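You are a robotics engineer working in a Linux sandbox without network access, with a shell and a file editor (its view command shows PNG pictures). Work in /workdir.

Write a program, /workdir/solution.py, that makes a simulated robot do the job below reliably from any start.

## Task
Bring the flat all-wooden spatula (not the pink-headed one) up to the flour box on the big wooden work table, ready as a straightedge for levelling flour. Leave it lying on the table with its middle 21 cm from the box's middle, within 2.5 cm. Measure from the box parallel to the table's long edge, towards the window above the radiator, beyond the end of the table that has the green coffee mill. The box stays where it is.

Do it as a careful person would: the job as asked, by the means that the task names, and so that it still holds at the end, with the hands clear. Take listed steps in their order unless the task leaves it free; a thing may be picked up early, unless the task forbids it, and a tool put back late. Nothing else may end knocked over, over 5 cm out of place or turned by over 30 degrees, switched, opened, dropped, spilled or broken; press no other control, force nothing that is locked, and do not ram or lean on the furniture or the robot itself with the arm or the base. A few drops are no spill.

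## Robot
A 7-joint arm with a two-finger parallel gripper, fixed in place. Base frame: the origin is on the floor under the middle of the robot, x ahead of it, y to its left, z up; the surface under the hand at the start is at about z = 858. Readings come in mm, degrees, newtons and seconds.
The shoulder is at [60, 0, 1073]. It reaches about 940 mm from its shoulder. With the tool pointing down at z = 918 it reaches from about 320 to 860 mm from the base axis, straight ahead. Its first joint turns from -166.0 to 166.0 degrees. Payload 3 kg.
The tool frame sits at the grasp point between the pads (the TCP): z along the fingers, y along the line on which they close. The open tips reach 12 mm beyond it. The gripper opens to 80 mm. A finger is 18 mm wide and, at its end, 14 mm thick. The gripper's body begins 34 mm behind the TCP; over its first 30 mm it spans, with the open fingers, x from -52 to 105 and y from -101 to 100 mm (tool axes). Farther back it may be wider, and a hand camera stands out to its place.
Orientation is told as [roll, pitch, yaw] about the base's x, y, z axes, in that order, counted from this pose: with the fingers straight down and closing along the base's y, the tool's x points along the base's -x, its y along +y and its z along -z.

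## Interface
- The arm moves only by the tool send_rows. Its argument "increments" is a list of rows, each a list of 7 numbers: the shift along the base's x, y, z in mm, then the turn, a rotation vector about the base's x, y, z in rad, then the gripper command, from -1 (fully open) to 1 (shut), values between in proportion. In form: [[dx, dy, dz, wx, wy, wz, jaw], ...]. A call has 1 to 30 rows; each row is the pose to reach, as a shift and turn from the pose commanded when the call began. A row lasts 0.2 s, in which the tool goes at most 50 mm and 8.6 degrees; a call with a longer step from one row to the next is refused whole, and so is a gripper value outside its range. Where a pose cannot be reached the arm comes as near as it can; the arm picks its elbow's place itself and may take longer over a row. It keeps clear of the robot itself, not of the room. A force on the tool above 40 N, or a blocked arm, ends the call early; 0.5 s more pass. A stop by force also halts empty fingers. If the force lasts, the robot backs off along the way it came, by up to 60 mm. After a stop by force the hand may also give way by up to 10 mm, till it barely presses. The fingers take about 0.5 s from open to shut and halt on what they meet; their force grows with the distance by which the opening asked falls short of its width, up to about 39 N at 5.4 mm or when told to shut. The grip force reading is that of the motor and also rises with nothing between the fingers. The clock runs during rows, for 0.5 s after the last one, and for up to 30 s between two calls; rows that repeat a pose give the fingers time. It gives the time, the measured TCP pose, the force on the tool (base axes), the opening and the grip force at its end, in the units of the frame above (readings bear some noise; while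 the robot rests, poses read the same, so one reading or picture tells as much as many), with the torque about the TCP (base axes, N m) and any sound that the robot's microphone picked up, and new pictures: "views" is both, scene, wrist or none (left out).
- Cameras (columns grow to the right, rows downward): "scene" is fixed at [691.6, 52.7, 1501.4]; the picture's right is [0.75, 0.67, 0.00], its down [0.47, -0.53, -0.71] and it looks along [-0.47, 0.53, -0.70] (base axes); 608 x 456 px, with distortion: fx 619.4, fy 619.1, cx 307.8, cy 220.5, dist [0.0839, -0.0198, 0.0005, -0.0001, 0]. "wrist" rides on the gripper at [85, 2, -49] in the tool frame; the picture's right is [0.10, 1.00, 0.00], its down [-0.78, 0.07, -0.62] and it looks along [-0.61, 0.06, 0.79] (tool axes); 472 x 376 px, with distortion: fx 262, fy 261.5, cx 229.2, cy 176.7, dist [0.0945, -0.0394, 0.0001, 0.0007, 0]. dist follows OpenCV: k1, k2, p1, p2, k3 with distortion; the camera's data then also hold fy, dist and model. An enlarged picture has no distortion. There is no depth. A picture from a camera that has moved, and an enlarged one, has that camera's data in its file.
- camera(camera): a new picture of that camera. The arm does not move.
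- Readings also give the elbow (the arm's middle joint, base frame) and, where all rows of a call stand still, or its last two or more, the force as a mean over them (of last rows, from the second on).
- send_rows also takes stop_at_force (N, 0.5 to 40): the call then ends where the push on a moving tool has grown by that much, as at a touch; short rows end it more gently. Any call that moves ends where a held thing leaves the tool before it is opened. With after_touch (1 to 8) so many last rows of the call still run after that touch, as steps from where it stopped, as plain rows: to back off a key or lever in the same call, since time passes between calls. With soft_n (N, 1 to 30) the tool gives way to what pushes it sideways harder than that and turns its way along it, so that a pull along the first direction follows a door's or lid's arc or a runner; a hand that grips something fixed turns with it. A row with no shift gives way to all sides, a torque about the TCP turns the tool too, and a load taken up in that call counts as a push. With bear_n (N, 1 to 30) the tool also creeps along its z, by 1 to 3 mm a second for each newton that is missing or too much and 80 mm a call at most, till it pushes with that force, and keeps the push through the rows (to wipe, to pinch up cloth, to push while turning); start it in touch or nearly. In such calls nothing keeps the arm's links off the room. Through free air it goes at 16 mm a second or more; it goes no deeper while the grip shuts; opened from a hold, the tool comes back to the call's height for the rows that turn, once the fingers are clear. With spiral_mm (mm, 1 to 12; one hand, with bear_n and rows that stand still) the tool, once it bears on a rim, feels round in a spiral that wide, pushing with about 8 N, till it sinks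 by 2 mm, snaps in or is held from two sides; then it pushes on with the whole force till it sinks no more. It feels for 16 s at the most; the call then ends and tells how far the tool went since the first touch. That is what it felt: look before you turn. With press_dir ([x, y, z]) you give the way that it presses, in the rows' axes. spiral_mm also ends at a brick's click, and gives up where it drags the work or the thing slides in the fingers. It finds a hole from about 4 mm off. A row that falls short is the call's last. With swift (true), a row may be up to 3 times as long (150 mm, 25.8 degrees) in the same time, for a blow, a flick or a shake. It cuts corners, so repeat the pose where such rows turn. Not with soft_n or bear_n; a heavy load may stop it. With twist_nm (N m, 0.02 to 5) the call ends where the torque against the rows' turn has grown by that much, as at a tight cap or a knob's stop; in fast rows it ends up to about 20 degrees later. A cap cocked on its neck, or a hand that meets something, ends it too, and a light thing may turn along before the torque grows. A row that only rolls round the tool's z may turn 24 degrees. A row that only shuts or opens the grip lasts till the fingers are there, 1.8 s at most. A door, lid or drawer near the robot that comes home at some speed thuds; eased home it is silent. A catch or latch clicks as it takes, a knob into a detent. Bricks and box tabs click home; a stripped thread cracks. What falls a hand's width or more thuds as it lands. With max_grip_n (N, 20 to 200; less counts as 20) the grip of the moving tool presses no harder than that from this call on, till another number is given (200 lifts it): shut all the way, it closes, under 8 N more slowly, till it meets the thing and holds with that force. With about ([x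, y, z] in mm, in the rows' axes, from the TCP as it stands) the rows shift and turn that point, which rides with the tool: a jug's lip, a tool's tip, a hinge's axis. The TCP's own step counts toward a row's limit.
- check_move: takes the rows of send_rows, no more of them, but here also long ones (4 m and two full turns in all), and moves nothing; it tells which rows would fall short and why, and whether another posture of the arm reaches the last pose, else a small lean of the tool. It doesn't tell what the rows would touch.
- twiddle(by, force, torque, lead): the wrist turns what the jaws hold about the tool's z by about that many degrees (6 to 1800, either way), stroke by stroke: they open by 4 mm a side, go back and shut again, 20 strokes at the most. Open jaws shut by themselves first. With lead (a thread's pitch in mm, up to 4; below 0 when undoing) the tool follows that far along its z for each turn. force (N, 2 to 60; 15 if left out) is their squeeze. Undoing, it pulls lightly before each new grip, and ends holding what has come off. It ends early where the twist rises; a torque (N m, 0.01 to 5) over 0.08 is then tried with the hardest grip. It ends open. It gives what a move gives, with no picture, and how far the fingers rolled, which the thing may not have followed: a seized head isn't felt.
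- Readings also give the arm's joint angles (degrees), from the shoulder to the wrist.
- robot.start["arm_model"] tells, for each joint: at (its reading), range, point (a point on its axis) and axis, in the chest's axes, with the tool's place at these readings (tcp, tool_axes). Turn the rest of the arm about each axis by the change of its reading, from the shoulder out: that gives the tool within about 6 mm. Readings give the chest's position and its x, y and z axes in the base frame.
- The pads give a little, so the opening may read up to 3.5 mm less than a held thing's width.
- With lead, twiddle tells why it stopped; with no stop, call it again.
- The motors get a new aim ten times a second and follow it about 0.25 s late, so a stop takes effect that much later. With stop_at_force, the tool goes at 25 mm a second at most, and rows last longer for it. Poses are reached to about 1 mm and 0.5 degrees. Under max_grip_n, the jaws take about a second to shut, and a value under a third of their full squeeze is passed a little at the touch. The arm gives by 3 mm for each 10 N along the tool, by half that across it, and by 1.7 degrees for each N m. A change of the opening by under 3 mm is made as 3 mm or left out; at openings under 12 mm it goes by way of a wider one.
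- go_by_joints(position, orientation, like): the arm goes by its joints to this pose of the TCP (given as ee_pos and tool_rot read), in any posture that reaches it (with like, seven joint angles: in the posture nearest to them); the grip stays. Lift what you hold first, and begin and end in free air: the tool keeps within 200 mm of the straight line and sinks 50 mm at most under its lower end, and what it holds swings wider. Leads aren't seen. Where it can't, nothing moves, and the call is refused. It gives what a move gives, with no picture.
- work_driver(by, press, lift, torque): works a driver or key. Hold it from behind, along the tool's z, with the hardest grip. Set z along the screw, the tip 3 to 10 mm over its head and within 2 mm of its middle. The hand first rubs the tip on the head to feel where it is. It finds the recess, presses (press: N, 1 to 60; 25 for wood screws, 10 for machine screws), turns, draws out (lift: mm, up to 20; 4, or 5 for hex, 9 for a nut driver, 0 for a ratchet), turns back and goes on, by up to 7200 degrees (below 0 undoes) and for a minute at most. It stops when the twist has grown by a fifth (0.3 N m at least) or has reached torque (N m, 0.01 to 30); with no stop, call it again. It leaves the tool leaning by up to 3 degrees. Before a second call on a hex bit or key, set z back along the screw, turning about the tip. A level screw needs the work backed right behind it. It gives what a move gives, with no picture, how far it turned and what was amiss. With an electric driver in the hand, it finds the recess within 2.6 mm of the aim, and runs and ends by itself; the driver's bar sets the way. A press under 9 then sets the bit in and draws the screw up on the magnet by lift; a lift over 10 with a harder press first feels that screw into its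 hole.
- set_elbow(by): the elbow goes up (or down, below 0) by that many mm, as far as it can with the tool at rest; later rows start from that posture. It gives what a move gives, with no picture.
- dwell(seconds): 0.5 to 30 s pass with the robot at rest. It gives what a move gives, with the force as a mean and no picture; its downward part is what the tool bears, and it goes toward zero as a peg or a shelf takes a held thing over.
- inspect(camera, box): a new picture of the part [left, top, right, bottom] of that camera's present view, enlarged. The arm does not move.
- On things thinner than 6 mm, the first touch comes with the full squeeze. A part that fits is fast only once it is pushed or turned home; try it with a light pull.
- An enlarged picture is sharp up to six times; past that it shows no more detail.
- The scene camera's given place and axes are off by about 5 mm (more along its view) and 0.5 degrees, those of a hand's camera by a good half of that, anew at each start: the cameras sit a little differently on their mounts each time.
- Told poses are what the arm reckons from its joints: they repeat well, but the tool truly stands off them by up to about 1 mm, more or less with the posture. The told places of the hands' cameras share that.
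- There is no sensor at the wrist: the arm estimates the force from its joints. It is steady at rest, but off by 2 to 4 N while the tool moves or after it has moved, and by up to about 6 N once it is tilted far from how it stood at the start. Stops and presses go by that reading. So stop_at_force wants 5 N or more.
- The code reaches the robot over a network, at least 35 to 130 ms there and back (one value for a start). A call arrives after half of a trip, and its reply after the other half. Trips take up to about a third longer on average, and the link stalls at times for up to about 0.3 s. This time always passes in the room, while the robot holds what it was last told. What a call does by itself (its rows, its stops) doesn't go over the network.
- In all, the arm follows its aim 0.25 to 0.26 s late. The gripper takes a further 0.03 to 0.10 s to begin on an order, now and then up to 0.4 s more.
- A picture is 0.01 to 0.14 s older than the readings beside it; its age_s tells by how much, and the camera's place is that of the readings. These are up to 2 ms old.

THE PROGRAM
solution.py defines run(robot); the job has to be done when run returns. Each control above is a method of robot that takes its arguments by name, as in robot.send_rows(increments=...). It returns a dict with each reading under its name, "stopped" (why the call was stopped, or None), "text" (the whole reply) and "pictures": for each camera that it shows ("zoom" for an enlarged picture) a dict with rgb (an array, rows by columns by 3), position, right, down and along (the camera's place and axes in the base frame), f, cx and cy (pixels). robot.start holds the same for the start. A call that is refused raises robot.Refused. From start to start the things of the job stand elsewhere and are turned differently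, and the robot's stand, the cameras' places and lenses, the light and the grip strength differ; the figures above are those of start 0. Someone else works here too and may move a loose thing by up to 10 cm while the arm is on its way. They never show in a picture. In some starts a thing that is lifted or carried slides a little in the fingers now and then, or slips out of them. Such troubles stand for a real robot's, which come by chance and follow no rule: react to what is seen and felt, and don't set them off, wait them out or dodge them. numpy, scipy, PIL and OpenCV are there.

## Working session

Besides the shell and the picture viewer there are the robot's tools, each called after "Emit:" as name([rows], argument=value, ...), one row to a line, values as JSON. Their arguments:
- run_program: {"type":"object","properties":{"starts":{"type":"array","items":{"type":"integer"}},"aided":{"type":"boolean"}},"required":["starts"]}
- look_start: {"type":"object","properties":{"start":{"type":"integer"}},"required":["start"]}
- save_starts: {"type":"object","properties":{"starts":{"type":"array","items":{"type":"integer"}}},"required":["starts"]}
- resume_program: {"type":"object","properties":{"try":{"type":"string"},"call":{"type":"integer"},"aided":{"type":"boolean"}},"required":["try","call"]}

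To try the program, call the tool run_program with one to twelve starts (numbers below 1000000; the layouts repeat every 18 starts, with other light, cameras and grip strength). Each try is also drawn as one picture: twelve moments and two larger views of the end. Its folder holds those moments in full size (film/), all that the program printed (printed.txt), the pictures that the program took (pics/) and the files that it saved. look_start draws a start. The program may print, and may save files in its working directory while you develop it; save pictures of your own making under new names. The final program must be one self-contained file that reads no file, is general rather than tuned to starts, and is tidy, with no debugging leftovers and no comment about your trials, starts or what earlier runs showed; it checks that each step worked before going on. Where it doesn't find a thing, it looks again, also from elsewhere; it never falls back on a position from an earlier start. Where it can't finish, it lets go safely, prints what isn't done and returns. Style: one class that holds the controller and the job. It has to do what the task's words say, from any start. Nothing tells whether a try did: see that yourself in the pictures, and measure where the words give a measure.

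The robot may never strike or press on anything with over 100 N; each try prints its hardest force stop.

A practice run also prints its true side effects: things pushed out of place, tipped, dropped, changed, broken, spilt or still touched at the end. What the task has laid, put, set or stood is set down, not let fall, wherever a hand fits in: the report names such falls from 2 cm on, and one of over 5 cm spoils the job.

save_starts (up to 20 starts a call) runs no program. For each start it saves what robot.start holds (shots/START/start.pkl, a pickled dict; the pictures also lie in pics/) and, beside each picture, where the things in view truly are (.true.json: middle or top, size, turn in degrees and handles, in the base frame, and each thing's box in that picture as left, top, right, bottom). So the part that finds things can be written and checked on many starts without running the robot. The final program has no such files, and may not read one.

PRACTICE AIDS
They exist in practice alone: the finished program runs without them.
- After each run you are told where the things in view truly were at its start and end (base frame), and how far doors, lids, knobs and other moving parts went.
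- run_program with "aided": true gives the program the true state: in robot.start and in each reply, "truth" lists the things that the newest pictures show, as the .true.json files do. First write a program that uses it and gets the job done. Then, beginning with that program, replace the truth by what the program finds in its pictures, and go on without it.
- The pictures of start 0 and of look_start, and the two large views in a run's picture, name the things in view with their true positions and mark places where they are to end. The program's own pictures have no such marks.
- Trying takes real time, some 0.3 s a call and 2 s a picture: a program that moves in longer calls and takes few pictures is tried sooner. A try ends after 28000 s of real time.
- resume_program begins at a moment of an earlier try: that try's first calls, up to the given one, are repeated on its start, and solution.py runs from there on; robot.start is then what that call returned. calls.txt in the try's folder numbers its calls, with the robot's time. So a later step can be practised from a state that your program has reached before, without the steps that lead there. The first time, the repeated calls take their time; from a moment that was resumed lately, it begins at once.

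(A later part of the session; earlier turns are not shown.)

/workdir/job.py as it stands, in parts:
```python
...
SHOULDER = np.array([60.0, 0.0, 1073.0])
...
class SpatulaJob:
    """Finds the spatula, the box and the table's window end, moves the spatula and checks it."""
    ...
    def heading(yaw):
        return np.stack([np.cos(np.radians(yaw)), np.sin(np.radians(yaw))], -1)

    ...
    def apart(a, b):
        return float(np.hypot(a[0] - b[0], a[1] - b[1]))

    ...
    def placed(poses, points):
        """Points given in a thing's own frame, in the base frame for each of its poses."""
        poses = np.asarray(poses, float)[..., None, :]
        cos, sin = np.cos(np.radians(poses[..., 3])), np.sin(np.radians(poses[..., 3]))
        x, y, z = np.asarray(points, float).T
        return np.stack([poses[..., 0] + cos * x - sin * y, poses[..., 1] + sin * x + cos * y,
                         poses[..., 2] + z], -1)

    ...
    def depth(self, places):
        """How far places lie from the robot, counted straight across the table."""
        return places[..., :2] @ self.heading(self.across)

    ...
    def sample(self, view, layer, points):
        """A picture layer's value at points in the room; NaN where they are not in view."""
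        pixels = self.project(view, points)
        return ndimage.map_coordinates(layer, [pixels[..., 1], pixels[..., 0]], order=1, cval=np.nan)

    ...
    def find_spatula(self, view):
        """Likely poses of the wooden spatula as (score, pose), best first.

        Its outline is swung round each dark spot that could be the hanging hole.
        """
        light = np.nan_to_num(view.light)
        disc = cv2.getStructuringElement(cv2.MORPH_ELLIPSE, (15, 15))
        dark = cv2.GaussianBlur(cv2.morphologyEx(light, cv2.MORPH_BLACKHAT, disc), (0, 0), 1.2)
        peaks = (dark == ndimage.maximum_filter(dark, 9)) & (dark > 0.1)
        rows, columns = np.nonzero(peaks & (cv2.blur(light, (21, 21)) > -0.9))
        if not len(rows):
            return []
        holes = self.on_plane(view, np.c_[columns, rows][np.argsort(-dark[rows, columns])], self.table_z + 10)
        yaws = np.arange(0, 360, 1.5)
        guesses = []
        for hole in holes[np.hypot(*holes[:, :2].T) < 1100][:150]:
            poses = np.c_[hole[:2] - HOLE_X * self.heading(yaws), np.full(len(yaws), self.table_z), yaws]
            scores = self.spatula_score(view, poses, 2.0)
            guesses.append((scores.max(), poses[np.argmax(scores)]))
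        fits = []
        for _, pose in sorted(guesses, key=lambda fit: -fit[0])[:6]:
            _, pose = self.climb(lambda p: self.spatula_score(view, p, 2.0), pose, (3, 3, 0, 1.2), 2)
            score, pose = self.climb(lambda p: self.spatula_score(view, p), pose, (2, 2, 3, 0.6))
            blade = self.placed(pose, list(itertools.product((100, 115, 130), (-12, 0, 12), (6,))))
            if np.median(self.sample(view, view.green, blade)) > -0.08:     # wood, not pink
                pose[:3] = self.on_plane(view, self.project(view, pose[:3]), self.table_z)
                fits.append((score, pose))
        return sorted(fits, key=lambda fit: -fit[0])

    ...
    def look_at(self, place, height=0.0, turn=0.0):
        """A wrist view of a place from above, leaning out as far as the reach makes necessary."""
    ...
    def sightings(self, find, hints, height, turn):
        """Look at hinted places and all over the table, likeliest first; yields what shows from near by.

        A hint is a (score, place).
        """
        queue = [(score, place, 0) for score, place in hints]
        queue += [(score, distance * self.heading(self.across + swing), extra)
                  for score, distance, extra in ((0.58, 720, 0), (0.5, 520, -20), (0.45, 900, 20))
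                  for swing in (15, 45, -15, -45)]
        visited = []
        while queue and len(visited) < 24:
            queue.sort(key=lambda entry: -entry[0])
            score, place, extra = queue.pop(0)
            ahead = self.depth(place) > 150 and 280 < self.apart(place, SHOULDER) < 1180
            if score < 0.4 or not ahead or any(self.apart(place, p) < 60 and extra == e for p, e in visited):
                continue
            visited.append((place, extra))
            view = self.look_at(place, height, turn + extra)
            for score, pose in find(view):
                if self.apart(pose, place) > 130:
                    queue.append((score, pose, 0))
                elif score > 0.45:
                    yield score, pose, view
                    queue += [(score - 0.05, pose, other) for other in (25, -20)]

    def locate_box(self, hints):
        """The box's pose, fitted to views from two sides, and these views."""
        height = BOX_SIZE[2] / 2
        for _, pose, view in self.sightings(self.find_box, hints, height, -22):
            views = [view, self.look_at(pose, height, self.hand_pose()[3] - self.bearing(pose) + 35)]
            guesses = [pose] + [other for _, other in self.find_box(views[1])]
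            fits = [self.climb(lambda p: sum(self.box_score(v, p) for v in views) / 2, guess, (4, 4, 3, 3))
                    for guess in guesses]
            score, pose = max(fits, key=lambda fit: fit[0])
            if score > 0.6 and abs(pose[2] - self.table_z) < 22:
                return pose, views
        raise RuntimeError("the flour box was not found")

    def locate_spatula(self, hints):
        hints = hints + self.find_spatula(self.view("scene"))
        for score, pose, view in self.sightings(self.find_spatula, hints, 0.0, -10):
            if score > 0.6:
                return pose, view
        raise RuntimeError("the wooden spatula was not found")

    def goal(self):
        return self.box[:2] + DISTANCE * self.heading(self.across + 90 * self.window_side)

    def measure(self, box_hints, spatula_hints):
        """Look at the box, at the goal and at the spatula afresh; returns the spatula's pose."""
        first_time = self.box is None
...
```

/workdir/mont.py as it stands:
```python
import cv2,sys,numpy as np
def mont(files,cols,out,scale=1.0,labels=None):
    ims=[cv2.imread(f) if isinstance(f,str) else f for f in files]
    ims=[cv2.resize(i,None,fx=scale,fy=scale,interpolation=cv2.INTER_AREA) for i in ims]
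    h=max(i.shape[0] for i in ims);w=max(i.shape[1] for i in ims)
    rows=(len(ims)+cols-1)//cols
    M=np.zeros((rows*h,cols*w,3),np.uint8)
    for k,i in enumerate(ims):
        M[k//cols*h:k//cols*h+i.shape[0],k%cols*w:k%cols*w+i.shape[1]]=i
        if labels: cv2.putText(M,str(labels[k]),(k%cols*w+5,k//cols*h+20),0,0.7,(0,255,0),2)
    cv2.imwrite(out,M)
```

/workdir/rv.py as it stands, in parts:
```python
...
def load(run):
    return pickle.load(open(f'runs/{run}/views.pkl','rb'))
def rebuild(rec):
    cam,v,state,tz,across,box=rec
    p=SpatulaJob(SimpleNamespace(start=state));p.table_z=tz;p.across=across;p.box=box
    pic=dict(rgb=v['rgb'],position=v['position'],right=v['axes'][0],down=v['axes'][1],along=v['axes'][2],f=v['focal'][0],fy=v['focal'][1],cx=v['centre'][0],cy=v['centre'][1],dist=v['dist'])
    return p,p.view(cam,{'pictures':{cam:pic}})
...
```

View /workdir/pics/m.png

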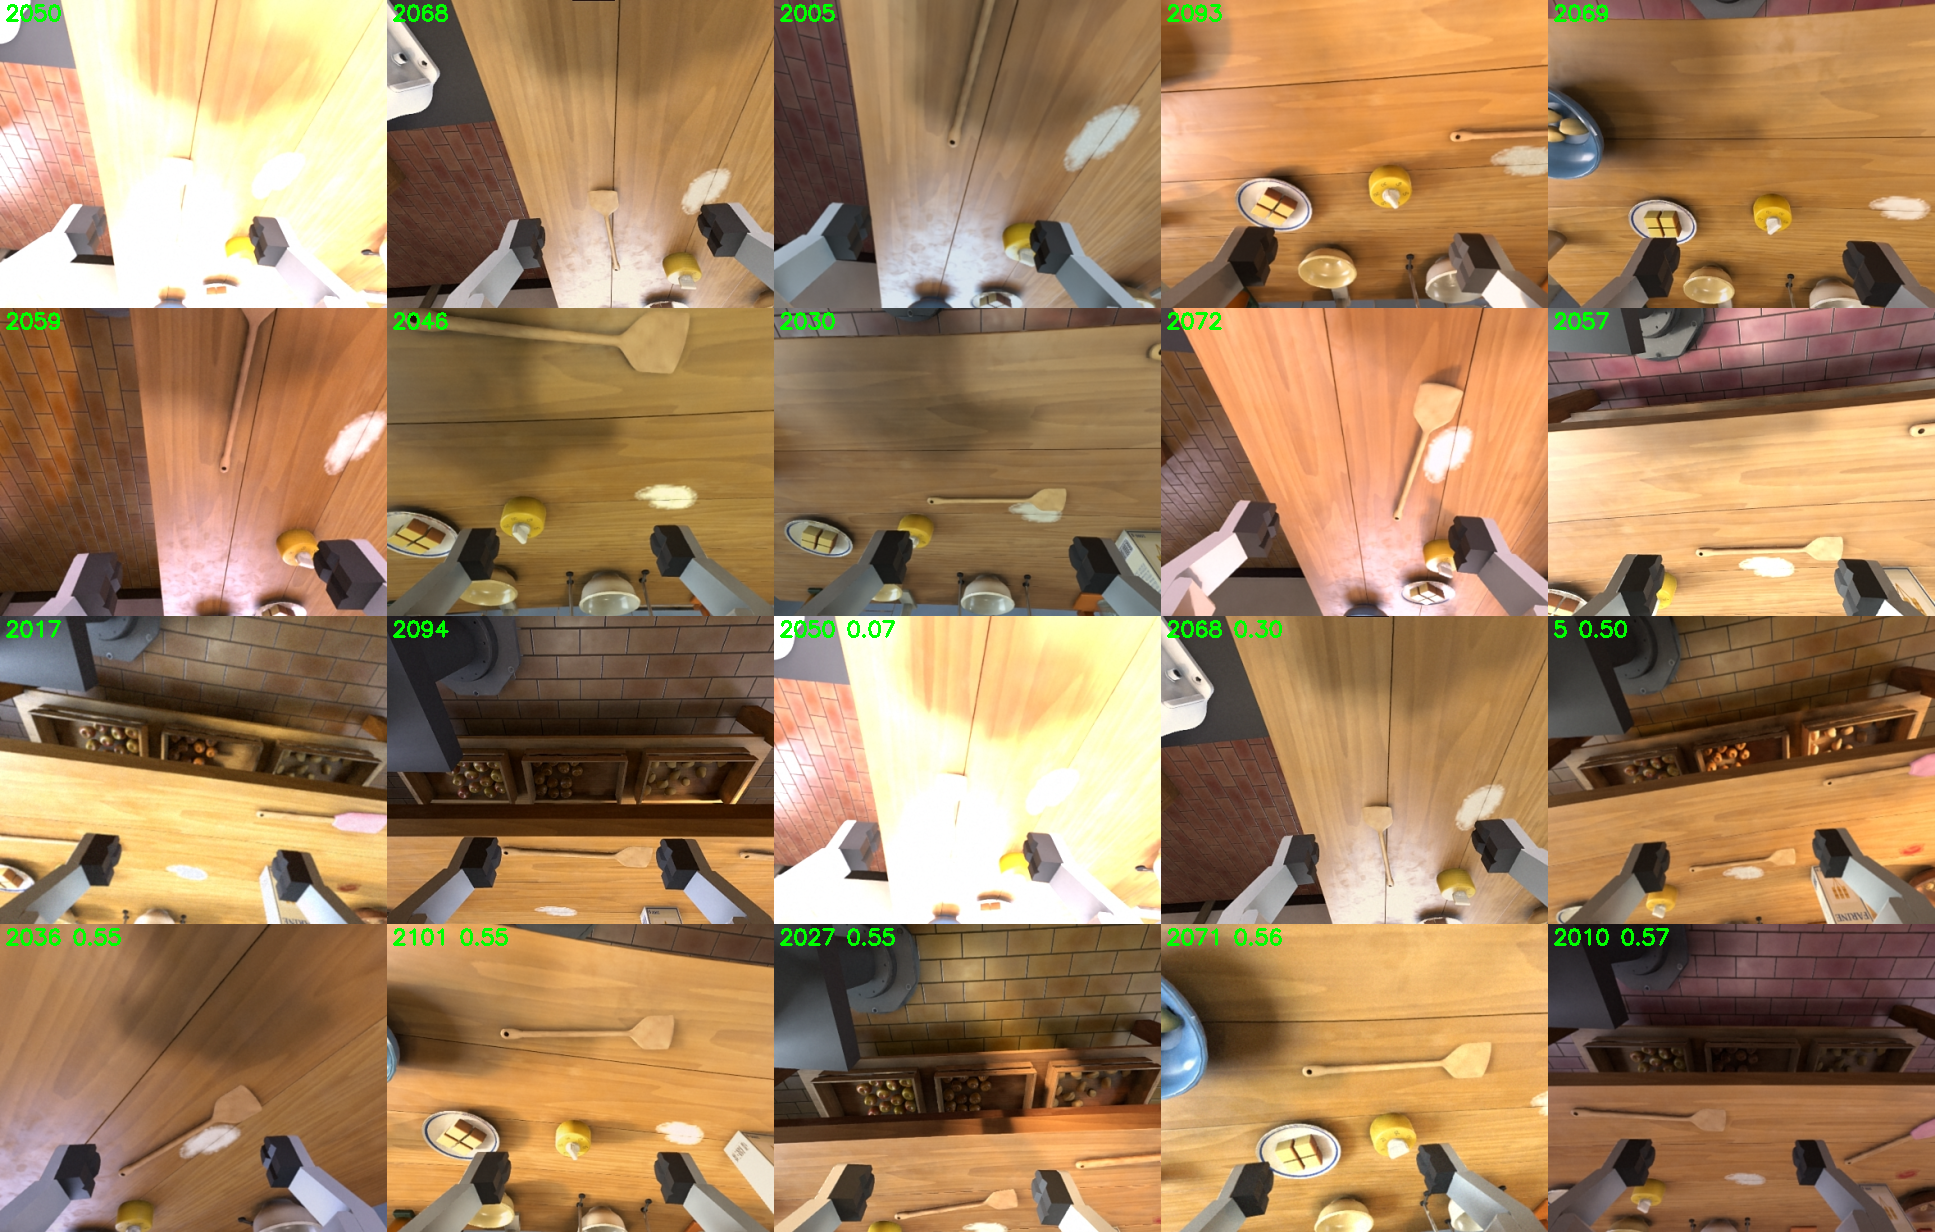

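```bash
cd /workdir && python3 - <<'E'
s=open('job.py').read()
old=s[s.index("        queue = [(score, place, 0) for score, place in hints]"):s.index("    def locate_box")]
new='''        def from_three_sides(score, place):
            return [(score - 0.07 * k, place, extra) for k, extra in enumerate((0, 25, -20))]

        queue = [entry for hint in hints for entry in from_three_sides(*hint)]
        queue += [(score, distance * self.heading(self.across + swing), extra)
                  for score, distance, extra in ((0.58, 720, 0), (0.5, 520, -20), (0.45, 900, 20))
                  for swing in (15, 45, -15, -45)]
        visited = []
        while queue and len(visited) < 24:
            queue.sort(key=lambda entry: -entry[0])
            score, place, extra = queue.pop(0)
            ahead = self.depth(place) > 150 and 280 < self.apart(place, SHOULDER) < 1180
            if score < 0.4 or not ahead or any(self.apart(place, p) < 60 and extra == e for p, e in visited):
                continue
            visited.append((place, extra))
            view = self.look_at(place, height, turn + extra)
            for score, pose in find(view):
                if score > 0.45 and self.apart(pose, place) < 130:
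                    yield score, pose, view
                queue += from_three_sides(score, pose)

'''
s=s.replace(old,new)
s=s.replace("blade)) > -0.08:","blade)) > -0.15:")
open('job.py','w').write(s)
open('job_nogate.py','w').write(s.replace("blade)) > -0.15:","blade)) > -9:"))
E
cat > t14.py <<'E'
from rv import *
import job_nogate,glob,warnings;warnings.simplefilter('ignore')
from multiprocessing import Pool
def one(f):
    out=[]
    for n,r in enumerate(load(f[5:])):
        if r[0]=='wrist' and r[1]['position'][2]<1050: continue
        p,v=rebuild(r)
        for s,pose in job_nogate.SpatulaJob.find_spatula(p,v):
            b=p.placed(pose,list(itertools.product((100,115,130),(-12,0,12),(6,))))
            if s>.36: out.append((f[5:],n,r[0],s,pose,np.median(p.sample(v,v.green,b)),np.median(p.sample(v,v.pale,b))))
    return out
if __name__=='__main__':
    F=[f for f in sorted(glob.glob('runs/009*')+glob.glob('runs/010*')+glob.glob('runs/017*'))]
    with Pool(2) as P: R=sum(P.map(one,F),[])
    pickle.dump(R,open('fits.pkl','wb'))
    for r in sorted(R,key=lambda r:r[5])[:60]: print(r[0],r[1],r[2],round(r[3],2),r[4].round(),round(r[5],3),round(r[6],2))
E
time python3 t14.py
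```

```text
009_start2 7 scene 0.37 [146. 305. 849. 127.] -0.233 0.29
009_start2 16 scene 0.39 [154. 304. 852. 128.] -0.231 0.28
010_start36 9 wrist 0.37 [ 38. 456. 860.  97.] -0.177 0.17
009_start10 8 wrist 0.37 [114. 534. 854.  94.] -0.161 0.25
009_start10 8 wrist 0.37 [114. 528. 854.  94.] -0.16 0.22
009_start15 5 wrist 0.39 [374. 949. 858.  92.] -0.159 0.28
009_start6 12 scene 0.39 [148. 352. 869.  87.] -0.107 0.28
009_start6 7 scene 0.4 [133. 487. 870. 267.] -0.103 0.39
009_start6 7 scene 0.42 [134. 488. 870. 268.] -0.101 0.38
009_start4 8 wrist 0.36 [135. 673. 860.  84.] -0.097 0.07
010_start37 13 scene 0.42 [-360.  158.  856.   22.] -0.092 -0.24
017_start1015 10 wrist 0.71 [251. 345. 860. 172.] -0.088 0.21
009_start9 21 scene 0.41 [-343.  171.  861.   16.] -0.05 -0.61
010_start43 17 wrist 0.81 [117. 782. 857. 135.] -0.047 0.15
010_start43 9 wrist 0.7 [209. 404. 858. 172.] -0.044 0.21
010_start43 8 wrist 0.76 [211. 403. 858. 172.] -0.044 0.2
017_start1015 17 wrist 0.67 [252. 342. 860. 172.] -0.043 0.29
009_start13 8 wrist 0.82 [386. 131. 858.  91.] -0.04 0.14
010_start45 8 wrist 0.61 [416. 175. 859.  84.] -0.04 0.1
010_start45 8 wrist 0.83 [417. 180. 859.  86.] -0.039 0.09
017_start1015 0 scene 0.8 [251. 343. 858. 171.] -0.038 0.02
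010_start37 9 wrist 0.88 [497. 124. 852.  89.] -0.035 0.12
010_start45 15 wrist 0.92 [579. 369. 864. 122.] -0.035 0.11
010_start37 17 wrist 0.82 [565. 501. 856. 125.] -0.034 0.13
009_start13 14 wrist 0.81 [459. 125. 858.  86.] -0.031 0.14
010_start43 0 scene 0.61 [205. 407. 858. 171.] -0.03 0.05
009_start13 23 wrist 0.86 [450. 157. 865.  87.] -0.03 0.12
010_start45 0 scene 0.76 [416. 194. 858.  85.] -0.029 0.08
010_start36 24 scene 0.36 [ 60. 338. 863. 352.] -0.028 0.45
010_start36 12 wrist 0.39 [169. 937. 860.  95.] -0.028 0.02
010_start53 8 wrist 0.4 [311. 861. 853.  82.] -0.027 0.17
010_start45 7 scene 0.78 [415. 194. 859.  85.] -0.027 0.08
010_start45 17 wrist 0.83 [579. 366. 864. 122.] -0.026 0.05
010_start45 9 wrist 0.84 [420. 181. 859.  86.] -0.025 0.04
010_start36 12 wrist 0.4 [170. 925. 860.  95.] -0.024 -0.0
010_start37 8 wrist 0.87 [496. 124. 852.  89.] -0.024 0.13
010_start45 9 wrist 0.64 [419. 175. 859.  85.] -0.024 0.04
009_start10 7 scene 0.83 [285. 540. 854. 113.] -0.024 -0.01
009_start6 8 wrist 0.77 [276. 484. 870.  86.] -0.022 0.13
009_start5 1 wrist 0.37 [ 28. 560. 858. 275.] -0.022 0.17
010_start36 3 wrist 0.66 [322. 464. 858.  80.] -0.021 0.07
009_start13 31 wrist 0.71 [634. 323. 864. 129.] -0.021 0.07
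009_start6 12 scene 0.43 [143.  51. 869.  88.] -0.021 0.57
009_start10 14 wrist 0.83 [510. 612. 858. 131.] -0.021 0.16
009_start10 16 wrist 0.81 [511. 608. 858. 132.] -0.021 0.12
010_start36 12 wrist 0.37 [171. 920. 860.  95.] -0.021 -0.01
009_start9 8 wrist 0.62 [418. 181. 862.  84.] -0.021 0.13
009_start9 8 wrist 0.9 [419. 186. 862.  86.] -0.02 0.13
010_start37 15 wrist 0.88 [563. 502. 856. 124.] -0.02 0.18
010_start43 15 wrist 0.72 [121. 783. 857. 135.] -0.019 0.12
010_start36 34 wrist 0.76 [535. 573. 864.  56.] -0.019 0.07
009_start10 6 wrist 0.44 [197. 838. 858.  92.] -0.018 0.02
010_start36 5 wrist 0.37 [175. 926. 858.  91.] -0.018 -0.05
010_start36 8 wrist 0.83 [321. 459. 860.  80.] -0.018 0.12
010_start36 33 wrist 0.38 [173. 916. 864.  95.] -0.018 -0.01
009_start15 12 scene 0.37 [391. 633. 852. 277.] -0.018 -0.03
010_start45 13 scene 0.81 [412. 191. 864.  86.] -0.017 0.04
009_start9 17 wrist 0.97 [465. 268. 861.  85.] -0.017 0.11
009_start6 16 wrist 0.87 [574. 502. 869.  50.] -0.017 0.11
009_start10 3 wrist 0.6 [290. 524. 858. 113.] -0.016 -0.01
real	1m43.433s
user	3m23.652s
sys	0m0.485s
```

```bash
cd /workdir && python3 - <<'E'
s=open('job.py').read()
old=s[s.index("    def locate_spatula"):s.index("    def goal(self)")]
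new='''    def locate_spatula(self, hints):
        """The spatula's pose, from one clear view or two fainter ones that agree, and the last view."""
        hints = hints + self.find_spatula(self.view("scene"))
        faint = []
        for score, pose, view in self.sightings(self.find_spatula, hints, 0.0, -10):
            seen_before = any(other is not view and self.apart(pose, place) < 10 for place, other in faint)
            if score > (0.5 if seen_before else 0.6):
                return pose, view
            faint.append((pose, view))
        raise RuntimeError("the wooden spatula was not found")

'''
open('job.py','w').write(s.replace(old,new))
E
rm job_nogate.py; cat job.py tail.py > solution.py
```

```text
(no output)
```

Emit:
run_program(starts=[1015,2050,2068,2093,2069,2059,2046,2030,2072,2057,2017,2094])

```text
start 1015: the program ran to its end; ended at 75 s after 56 calls; force stops 0; side effects: none; picture: runs/024_start1015/film.png
truly, at the start (base frame, mm): wooden spatula middle [252.0, 348.0, 872.0], turned 171.0 degrees; work table top [342.0, 772.0, 866.0], turned 175.0 degrees; timer dial middle [620.0, 491.0, 916.0], turned to 0.0 degrees (shut 0.0, open 330.0); wind-up timer middle [620.0, 491.0, 886.0], turned -26.0 degrees
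truly, at the end (base frame, mm): wooden spatula middle [159.0, 720.0, 872.0], turned 136.0 degrees; work table top [342.0, 772.0, 866.0], turned 175.0 degrees; flour box middle [-49.0, 739.0, 956.0], turned 175.0 degrees
truly, parts that move: timer dial turns from 0 (shut) to 330 (open) degrees: 0 at the start, 0 to 0 on the way, 0 at the end; mill paddle turns from 0 (shut) to 360 (open) degrees: -0 at the start, -0 to -0 on the way, -0 at the end; food mill crank turns from 0 (shut) to 360 (open) degrees: -0 at the start, -0 to -0 on the way, -0 at the end
Done: the spatula lies 6 mm from its place by the flour box.

start 2050: the program ran to its end; ended at 83 s after 72 calls; force stops 0; side effects: none; picture: runs/024_start2050/film.png
truly, at the start (base frame, mm): wooden spatula middle [425.0, 362.0, 870.0], turned -177.0 degrees; work table top [279.0, 778.0, 865.0], turned 176.0 degrees; silicone spatula middle [-160.0, 289.0, 871.0], turned 154.0 degrees
truly, at the end (base frame, mm): wooden spatula middle [425.0, 362.0, 870.0], turned -177.0 degrees; work table top [279.0, 778.0, 865.0], turned 176.0 degrees; timer dial middle [556.0, 531.0, 915.0], turned to 0.0 degrees (shut 0.0, open 330.0); wind-up timer middle [556.0, 531.0, 885.0], turned -13.0 degrees; cheese cube middle [800.0, 521.0, 884.0], turned -160.0 degrees; cheese cube middle [813.0, 487.0, 884.0], turned -160.0 degrees; saucer middle [824.0, 510.0, 876.0], turned 66.0 degrees; cheese cube middle [835.0, 534.0, 884.0], turned -160.0 degrees; cheese cube middle [848.0, 499.0, 884.0], turned -160.0 degrees
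truly, parts that move: timer dial turns from 0 (shut) to 330 (open) degrees: 0 at the start, 0 to 0 on the way, 0 at the end; citrus press lever turns from 0 (shut) to 95 (open) degrees: 95 at the start, 95 to 95 on the way, 95 at the end; mill paddle turns from 0 (shut) to 360 (open) degrees: -0 at the start, -0 to -0 on the way, -0 at the end; food mill crank turns from 0 (shut) to 360 (open) degrees: -0 at the start, -0 to -0 on the way, -0 at the end
Not done: the wooden spatula was not found.

start 2068: the program ran to its end; ended at 98 s after 76 calls; force stops 0; side effects: none; picture: runs/024_start2068/film.png
truly, at the start (base frame, mm): wooden spatula middle [425.0, 362.0, 856.0], turned -177.0 degrees; work table top [279.0, 778.0, 850.0], turned 176.0 degrees; silicone spatula middle [-160.0, 289.0, 857.0], turned 154.0 degrees
truly, at the end (base frame, mm): wooden spatula middle [117.0, 757.0, 856.0], turned 136.0 degrees; work table top [279.0, 778.0, 850.0], turned 176.0 degrees; flour box middle [-90.0, 769.0, 940.0], turned 176.0 degrees
truly, parts that move: timer dial turns from 0 (shut) to 330 (open) degrees: 0 at the start, 0 to 0 on the way, 0 at the end
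The spatula slipped out of the fingers; looking for it again.
Done: the spatula lies 5 mm from its place by the flour box.

start 2093: the program ran to its end; ended at 71 s after 55 calls; force stops 0; side effects: none; picture: runs/024_start2093/film.png
truly, at the start (base frame, mm): wooden spatula middle [516.0, 469.0, 860.0], turned 95.0 degrees; work table top [802.0, 542.0, 854.0], turned 96.0 degrees; timer dial middle [637.0, 222.0, 904.0], turned to 0.0 degrees (shut 0.0, open 330.0); wind-up timer middle [637.0, 222.0, 874.0], turned -55.0 degrees; cheese cube middle [679.0, -23.0, 874.0], turned 143.0 degrees; cheese cube middle [701.0, 6.0, 874.0], turned 143.0 degrees; saucer middle [705.0, -20.0, 866.0], turned 9.0 degrees; cheese cube middle [709.0, -45.0, 874.0], turned 143.0 degrees; cheese cube middle [731.0, -16.0, 874.0], turned 143.0 degrees
truly, at the end (base frame, mm): wooden spatula middle [622.0, 513.0, 860.0], turned 58.0 degrees; work table top [802.0, 542.0, 854.0], turned 96.0 degrees; timer dial middle [637.0, 222.0, 904.0], turned to 0.0 degrees (shut 0.0, open 330.0); wind-up timer middle [637.0, 222.0, 874.0], turned -55.0 degrees; flour box middle [594.0, 721.0, 944.0], turned 96.0 degrees
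truly, parts that move: timer dial turns from 0 (shut) to 330 (open) degrees: 0 at the start, 0 to 0 on the way, 0 at the end
Done: the spatula lies 5 mm from its place by the flour box.

start 2069: the program ran to its end; ended at 197 s after 159 calls; force stops 0; side effects: none; picture: runs/024_start2069/film.png
truly, at the start (base frame, mm): wooden spatula middle [508.0, 645.0, 871.0], turned 89.0 degrees; timer dial middle [643.0, 142.0, 916.0], turned to 0.0 degrees (shut 0.0, open 330.0); wind-up timer middle [643.0, 142.0, 885.0], turned -127.0 degrees; stewed apple piece middle [430.0, -208.0, 881.0], turned 89.0 degrees; cheese cube middle [663.0, -100.0, 885.0], turned 89.0 degrees; stewed apple bowl middle [429.0, -235.0, 891.0], turned 89.0 degrees; stewed apple piece middle [408.0, -241.0, 879.0], turned 95.0 degrees; cheese cube middle [662.0, -137.0, 885.0], turned 89.0 degrees; stewed apple piece middle [442.0, -252.0, 881.0], turned 89.0 degrees; cheese cube middle [699.0, -100.0, 885.0], turned 89.0 degrees; saucer middle [681.0, -118.0, 877.0], turned -45.0 degrees
truly, at the end (base frame, mm): wooden spatula middle [723.0, 462.0, 871.0], turned 47.0 degrees; work table top [869.0, 459.0, 865.0], turned 89.0 degrees; timer dial middle [643.0, 142.0, 916.0], turned to 0.0 degrees (shut 0.0, open 330.0); wind-up timer middle [643.0, 142.0, 885.0], turned -127.0 degrees; food mill crank middle [1006.0, 264.0, 1098.0], turned to -0.0 degrees (shut 0.0, open 360.0); flour box middle [727.0, 676.0, 955.0], turned 89.0 degrees; mill paddle middle [1007.0, 309.0, 1013.0], turned to -0.0 degrees (shut 0.0, open 360.0); food mill middle [1013.0, 275.0, 971.0], turned -91.0 degrees
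truly, parts that move: timer dial turns from 0 (shut) to 330 (open) degrees: 0 at the start, 0 to 0 on the way, 0 at the end; food mill crank turns from 0 (shut) to 360 (open) degrees: -0 at the start, -0 to -0 on the way, -0 at the end; mill paddle turns from 0 (shut) to 360 (open) degrees: -0 at the start, -0 to -0 on the way, -0 at the end
The spatula slipped out of the fingers; looking for it again.
The spatula slipped out of the fingers; looking for it again.
The spatula slipped out of the fingers; looking for it again.
Done: the spatula lies 5 mm from its place by the flour box.

start 2059: the program ran to its end; ended at 91 s after 67 calls; force stops 0; side effects: none; picture: runs/024_start2059/film.png
truly, at the start (base frame, mm): wooden spatula middle [352.0, 339.0, 864.0], turned 171.0 degrees; work table top [442.0, 763.0, 858.0], turned 175.0 degrees
truly, at the end (base frame, mm): wooden spatula middle [261.0, 710.0, 864.0], turned 135.0 degrees; work table top [442.0, 763.0, 858.0], turned 175.0 degrees; flour box middle [50.0, 730.0, 948.0], turned 175.0 degrees
truly, parts that move: churn crank turns from 0 (shut) to 360 (open) degrees: 0 at the start, 0 to 0 on the way, 0 at the end; timer dial turns from 0 (shut) to 330 (open) degrees: 0 at the start, 0 to 0 on the way, 0 at the end; mill paddle turns from 0 (shut) to 360 (open) degrees: -0 at the start, -0 to -0 on the way, -0 at the end; food mill crank turns from 0 (shut) to 360 (open) degrees: -0 at the start, -0 to -0 on the way, -0 at the end
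Done: the spatula lies 4 mm from its place by the flour box.

start 2046: the program ran to its end; ended at 122 s after 93 calls; force stops 0; side effects: none; picture: runs/024_start2046/film.png
truly, at the start (base frame, mm): wooden spatula middle [297.0, 311.0, 869.0], turned 85.0 degrees; work table top [794.0, 568.0, 863.0], turned 92.0 degrees; timer dial middle [599.0, 237.0, 914.0], turned to 0.0 degrees (shut 0.0, open 330.0); wind-up timer middle [599.0, 237.0, 883.0], turned -69.0 degrees; cheese cube middle [625.0, 20.0, 883.0], turned 124.0 degrees
truly, at the end (base frame, mm): wooden spatula middle [628.0, 696.0, 869.0], turned 49.0 degrees; work table top [794.0, 568.0, 863.0], turned 92.0 degrees; timer dial middle [599.0, 237.0, 914.0], turned to 0.0 degrees (shut 0.0, open 330.0); wind-up timer middle [599.0, 237.0, 883.0], turned -69.0 degrees
truly, parts that move: timer dial turns from 0 (shut) to 330 (open) degrees: 0 at the start, 0 to 0 on the way, 0 at the end; mill paddle turns from 0 (shut) to 360 (open) degrees: -0 at the start, -0 to -0 on the way, -0 at the end
The spatula slipped out of the fingers; looking for it again.
Done: the spatula lies 2 mm from its place by the flour box.

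start 2030: the program ran to its end; ended at 140 s after 107 calls; force stops 0; side effects: none; picture: runs/024_start2030/film.png
truly, at the start (base frame, mm): wooden spatula middle [566.0, 372.0, 858.0], turned 92.0 degrees; work table top [836.0, 520.0, 852.0], turned 91.0 degrees; timer dial middle [666.0, 181.0, 902.0], turned to 0.0 degrees (shut 0.0, open 330.0); wind-up timer middle [666.0, 181.0, 872.0], turned -145.0 degrees
truly, at the end (base frame, mm): wooden spatula middle [697.0, 513.0, 858.0], turned 53.0 degrees; work table top [836.0, 520.0, 852.0], turned 91.0 degrees; timer dial middle [666.0, 181.0, 902.0], turned to 0.0 degrees (shut 0.0, open 330.0); food mill crank middle [981.0, 330.0, 1084.0], turned to -0.0 degrees (shut 0.0, open 360.0); wind-up timer middle [666.0, 181.0, 872.0], turned -145.0 degrees; flour box middle [690.0, 722.0, 942.0], turned 91.0 degrees; mill paddle middle [979.0, 375.0, 1000.0], turned to -0.0 degrees (shut 0.0, open 360.0); food mill middle [987.0, 342.0, 957.0], turned -89.0 degrees
truly, parts that move: timer dial turns from 0 (shut) to 330 (open) degrees: 0 at the start, 0 to 0 on the way, 0 at the end; food mill crank turns from 0 (shut) to 360 (open) degrees: -0 at the start, -0 to -0 on the way, -0 at the end; mill paddle turns from 0 (shut) to 360 (open) degrees: -0 at the start, -0 to -0 on the way, -0 at the end
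The spatula slipped out of the fingers; looking for it again.
The spatula slipped out of the fingers; looking for it again.
Done: the spatula lies 1 mm from its place by the flour box.

start 2072: the program ran to its end; ended at 75 s after 57 calls; force stops 0; side effects: none; picture: runs/024_start2072/film.png
truly, at the start (base frame, mm): wooden spatula middle [292.0, 582.0, 873.0], turned 176.0 degrees; flour box middle [-147.0, 715.0, 957.0], turned -173.0 degrees
truly, at the end (base frame, mm): wooden spatula middle [62.0, 739.0, 873.0], turned 145.0 degrees; work table top [194.0, 854.0, 867.0], turned -173.0 degrees; flour box middle [-147.0, 715.0, 957.0], turned -173.0 degrees
truly, parts that move: timer dial turns from 0 (shut) to 330 (open) degrees: 0 at the start, 0 to 0 on the way, 0 at the end; food mill crank turns from 0 (shut) to 360 (open) degrees: -0 at the start, -0 to -0 on the way, -0 at the end; mill paddle turns from 0 (shut) to 360 (open) degrees: -0 at the start, -0 to -0 on the way, -0 at the end
Done: the spatula lies 2 mm from its place by the flour box.

start 2057: the program ran to its end; ended at 72 s after 56 calls; force stops 0; side effects: none; picture: runs/024_start2057/film.png
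truly, at the start (base frame, mm): wooden spatula middle [516.0, 469.0, 861.0], turned 95.0 degrees; work table top [802.0, 542.0, 855.0], turned 96.0 degrees
truly, at the end (base frame, mm): wooden spatula middle [618.0, 514.0, 861.0], turned 59.0 degrees; work table top [802.0, 542.0, 855.0], turned 96.0 degrees; timer dial middle [637.0, 222.0, 906.0], turned to 0.0 degrees (shut 0.0, open 330.0); wind-up timer middle [637.0, 222.0, 875.0], turned -55.0 degrees; flour box middle [594.0, 721.0, 945.0], turned 96.0 degrees
truly, parts that move: timer dial turns from 0 (shut) to 330 (open) degrees: 0 at the start, 0 to 0 on the way, 0 at the end
Done: the spatula lies 1 mm from its place by the flour box.

start 2017: the program ran to its end; ended at 78 s after 60 calls; force stops 0; side effects: none; picture: runs/024_start2017/film.png
truly, at the start (base frame, mm): wooden spatula middle [497.0, 128.0, 867.0], turned 89.0 degrees; work table top [842.0, 497.0, 861.0], turned 88.0 degrees
truly, at the end (base frame, mm): wooden spatula middle [497.0, 128.0, 867.0], turned 89.0 degrees; work table top [842.0, 497.0, 861.0], turned 88.0 degrees; bean measure middle [671.0, -387.0, 899.0], turned 178.0 degrees
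truly, parts that move: timer dial turns from 0 (shut) to 330 (open) degrees: 0 at the start, 0 to 0 on the way, 0 at the end; food mill crank turns from 0 (shut) to 360 (open) degrees: -0 at the start, -0 to -0 on the way, -0 at the end; mill paddle turns from 0 (shut) to 360 (open) degrees: -0 at the start, -0 to -0 on the way, -0 at the end; grater pusher turns from 0 (shut) to 80 (open) degrees: 80 at the start, 80 to 80 on the way, 80 at the end; grater drum turns from 0 (shut) to 360 (open) degrees: 0 at the start, 0 to 0 on the way, 0 at the end; coffee mill crank turns from 0 (shut) to 360 (open) degrees: 0 at the start, 0 to 0 on the way, 0 at the end
Not done: the wooden spatula was not found.

start 2094: the program ran to its end; ended at 89 s after 67 calls; force stops 0; side effects: none; picture: runs/024_start2094/film.png
truly, at the start (base frame, mm): wooden spatula middle [273.0, 486.0, 866.0], turned 86.0 degrees; work table top [803.0, 477.0, 860.0], turned 91.0 degrees
truly, at the end (base frame, mm): wooden spatula middle [273.0, 486.0, 866.0], turned 86.0 degrees; stewed apple bowl middle [390.0, -263.0, 886.0], turned 48.0 degrees; stewed apple piece middle [369.0, -254.0, 874.0], turned 54.0 degrees; stewed apple piece middle [388.0, -284.0, 876.0], turned 47.0 degrees; stewed apple piece middle [408.0, -243.0, 876.0], turned 48.0 degrees; sponge middle [383.0, -428.0, 877.0]
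truly, parts that move: timer dial turns from 0 (shut) to 330 (open) degrees: 0 at the start, 0 to 0 on the way, 0 at the end; food mill crank turns from 0 (shut) to 360 (open) degrees: -0 at the start, -0 to -0 on the way, -0 at the end; mill paddle turns from 0 (shut) to 360 (open) degrees: -0 at the start, -0 to -0 on the way, -0 at the end; grater pusher turns from 0 (shut) to 80 (open) degrees: 80 at the start, 80 to 80 on the way, 80 at the end; grater drum turns from 0 (shut) to 360 (open) degrees: 0 at the start, 0 to 0 on the way, 0 at the end; coffee mill crank turns from 0 (shut) to 360 (open) degrees: 0 at the start, 0 to 0 on the way, 0 at the end
Not done: the wooden spatula was not found.
```

```bash
cd /workdir && python3 - <<'E'
from rv import *
for k in (2050,2017,2094):
    V=load(f'024_start{k}')
    mont([cv2.resize(r[1]['rgb'][...,::-1].copy(),(380,300)) for r in V[:20]],5,f'pics/m{k}.png',1,list(range(len(V))))
E
for k in 2050 2017 2094; do echo == $k; grep -E "plank|ribb|find_spatula|locate_box" runs/024_start$k/trace.txt | sed -E 's/locate_box .* -> /box /' | cut -c1-110 | head -19; done
```

```text
== 2050
0.0 plank_direction [['v0', 'v1']] -> 176.5  [0.3]
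3.8 ribbing ['v', -3.5] -> 0.51  [0.1]
9.7 ribbing ['v', 176.5] -> 0.35  [0.1]
14.9 ribbing ['v', -3.5] -> 0.95  [0.1]
19.7 ribbing ['v', 176.5] -> 0.23  [0.1]
19.7 find_spatula ['v0'] -> [[0.92, [421.3, 360.5, 858.0, 183.4]], [0.36, [433.0, -10.8, 858.0, 175.2]], [0.36
19.7 find_spatula ['v1'] -> [[0.15, [120.2, 254.9, 858.0, 289.8]], [0.14, [283.9, 52.4, 858.0, 336.4]]]  [0.3]
28.6 box [[-86.0, 767.0, 860.5, 175.2], ['v6', 'v7']] [0.17, [-392.0, 1202.0, 835.0, 151.0]] [1.0]
32.7 plank_direction [['v6', 'v7', 'v8']] -> 176.5  [0.3]
32.7 find_spatula ['v8'] -> [[0.29, [71.9, 1130.0, 860.5, 77.4]], [0.24, [95.9, 765.9, 860.5, 357.7]], [0.24, 
32.7 find_spatula ['v9'] -> [[0.92, [422.5, 360.6, 860.5, 183.4]], [0.38, [-206.8, 866.4, 860.5, 152.7]], [0.3
36.9 find_spatula ['v10'] -> [[0.23, [521.4, 364.2, 860.5, 1.4]], [0.2, [431.2, 184.9, 860.5, 359.8]]]  [0.6]
39.7 find_spatula ['v11'] -> [[0.3, [707.9, 340.8, 860.5, 350.7]], [0.26, [522.6, 359.2, 860.5, -0.6]], [0.21,
42.9 find_spatula ['v12'] -> [[0.37, [712.2, 344.3, 860.5, 352.3]], [0.27, [441.0, 188.6, 860.5, -0.3]], [0.25
47.1 find_spatula ['v13'] -> [[0.24, [11.3, 819.3, 860.5, 352.5]], [0.24, [-266.4, 639.8, 860.5, 18.8]], [0.2,
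50.8 find_spatula ['v14'] -> [[0.26, [-643.3, 271.4, 860.5, 1.6]], [0.23, [-608.6, 269.5, 860.5, 1.5]], [0.23,
55.8 find_spatula ['v15'] -> [[0.22, [415.4, 986.0, 860.5, 79.4]], [0.21, [167.2, 855.1, 860.5, 171.8]], [0.19
58.3 find_spatula ['v16'] -> [[0.36, [709.7, 342.9, 860.5, 351.4]], [0.3, [656.0, 513.5, 860.5, 174.6]], [0.26
64.2 find_spatula ['v17'] -> [[0.19, [-456.4, 715.5, 860.5, 123.7]]]  [0.3]
== 2017
0.0 plank_direction [['v0', 'v1']] -> 87.5  [0.3]
4.2 ribbing ['v', -92.5] -> 0.9  [0.1]
10.1 ribbing ['v', 87.5] -> 0.32  [0.0]
10.1 find_spatula ['v0'] -> [[0.68, [490.6, 127.9, 858.0, 87.6]], [0.3, [-410.3, 122.0, 858.0, 6.2]], [0.29, [
10.1 find_spatula ['v1'] -> [[0.38, [191.3, 422.4, 858.0, 78.0]], [0.37, [146.1, 559.3, 858.0, 270.0]], [0.36,
20.6 box [[573.0, 714.0, 862.5, 87.5], ['v4', 'v5']] [0.23, [535.0, 1056.0, 850.8, 193.0]] [0.8]
23.6 plank_direction [['v4', 'v5', 'v6']] -> 87.5  [0.4]
23.6 find_spatula ['v6'] -> [[0.35, [294.5, 779.5, 862.5, 80.6]], [0.31, [277.1, 595.7, 862.5, 84.0]], [0.28, 
23.6 find_spatula ['v7'] -> [[0.82, [494.6, 129.3, 862.5, 87.9]], [0.44, [-52.3, 663.7, 862.5, 149.4]], [0.34,
27.9 find_spatula ['v8'] -> [[0.26, [648.3, 5.0, 862.5, 98.2]], [0.24, [409.9, -55.6, 862.5, 87.0]], [0.2, [74
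30.8 find_spatula ['v9'] -> [[0.43, [498.4, 128.4, 862.5, 87.1]], [0.27, [651.4, 6.0, 862.5, 99.3]], [0.25, [6
34.3 find_spatula ['v10'] -> [[0.21, [609.3, 59.8, 862.5, 31.8]], [0.18, [534.8, 204.6, 862.5, 317.7]], [0.17,
37.0 find_spatula ['v11'] -> [[0.28, [793.3, 16.5, 862.5, 3.2]], [0.25, [811.0, -45.5, 862.5, 335.2]], [0.24, 
40.2 find_spatula ['v12'] -> [[0.18, [307.7, 608.2, 862.5, 264.2]], [0.16, [278.1, 596.1, 862.5, 84.2]], [0.15
43.9 find_spatula ['v13'] -> [[0.26, [598.3, -215.9, 862.5, 268.4]], [0.26, [598.4, -215.3, 862.5, 268.5]], [0
48.6 find_spatula ['v14'] -> [[0.27, [408.4, -606.3, 862.5, 272.7]], [0.23, [373.5, -480.4, 862.5, 263.7]], [0
53.3 find_spatula ['v15'] -> [[0.28, [213.0, 460.1, 862.5, 85.6]], [0.19, [613.5, 111.6, 862.5, 333.0]], [0.18
57.6 find_spatula ['v16'] -> [[0.26, [744.4, -476.2, 862.5, 171.2]], [0.25, [308.5, -271.4, 862.5, 332.4]], [0
60.8 find_spatula ['v17'] -> [[0.22, [589.0, -346.9, 862.5, 272.1]], [0.2, [131.4, -375.0, 862.5, 263.3]], [0.
== 2094
0.0 plank_direction [['v0', 'v1']] -> 90.5  [0.2]
4.7 ribbing ['v', -89.5] -> 0.86  [0.0]
10.4 ribbing ['v', 90.5] -> 0.26  [0.0]
10.4 find_spatula ['v0'] -> [[0.58, [264.6, 486.9, 858.0, 85.4]], [0.29, [231.8, 322.0, 858.0, 275.4]], [0.28,
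10.4 find_spatula ['v1'] -> [[0.37, [-42.7, 474.1, 858.0, 275.4]], [0.36, [-42.9, 474.1, 858.0, 275.4]], [0.36
20.5 box [[574.0, 713.0, 860.0, 90.5], ['v4', 'v5']] [0.21, [633.0, 941.0, 873.2, 187.5]] [0.7]
23.1 plank_direction [['v4', 'v5', 'v6']] -> 90.5  [0.3]
23.1 find_spatula ['v6'] -> [[0.22, [296.1, 792.8, 860.0, 267.0]], [0.2, [313.1, 828.7, 860.0, 265.2]], [0.19,
23.1 find_spatula ['v7'] -> [[0.59, [265.7, 488.1, 860.0, 85.4]], [0.33, [-468.7, 386.5, 860.0, 28.4]], [0.27,
27.1 find_spatula ['v8'] -> [[0.34, [135.9, 466.8, 860.0, 95.0]], [0.31, [17.1, 681.9, 860.0, 83.6]], [0.3, [1
30.9 find_spatula ['v9'] -> [[0.35, [748.9, -8.7, 860.0, 265.0]], [0.34, [748.6, -18.7, 860.0, 265.0]], [0.3, 
34.0 find_spatula ['v10'] -> [[0.2, [273.8, 722.8, 860.0, 69.0]], [0.2, [270.8, 679.6, 860.0, 71.1]], [0.19, [
37.5 find_spatula ['v11'] -> [[0.33, [744.6, -0.5, 860.0, 264.8]], [0.31, [744.5, -12.0, 860.0, 264.9]], [0.26
40.5 find_spatula ['v12'] -> [[0.31, [247.9, -596.6, 860.0, 276.9]], [0.29, [800.3, -577.1, 860.0, 269.1]], [0
45.0 find_spatula ['v13'] -> [[0.58, [280.3, 483.8, 860.0, 85.8]], [0.28, [142.1, 474.5, 860.0, 83.4]], [0.27,
48.5 find_spatula ['v14'] -> [[0.26, [526.4, -103.4, 860.0, 219.6]], [0.2, [549.7, -24.8, 860.0, 113.3]], [0.1
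52.2 find_spatula ['v15'] -> [[0.54, [275.3, 477.8, 860.0, 85.8]], [0.26, [177.0, 448.4, 860.0, 97.2]], [0.25,
56.4 find_spatula ['v16'] -> [[0.44, [378.7, -416.5, 860.0, 266.0]], [0.29, [626.2, -240.2, 860.0, 273.5]], [0
60.4 find_spatula ['v17'] -> [[0.31, [279.8, -251.1, 860.0, 179.4]], [0.27, [607.2, -350.9, 860.0, 282.6]], [0
```

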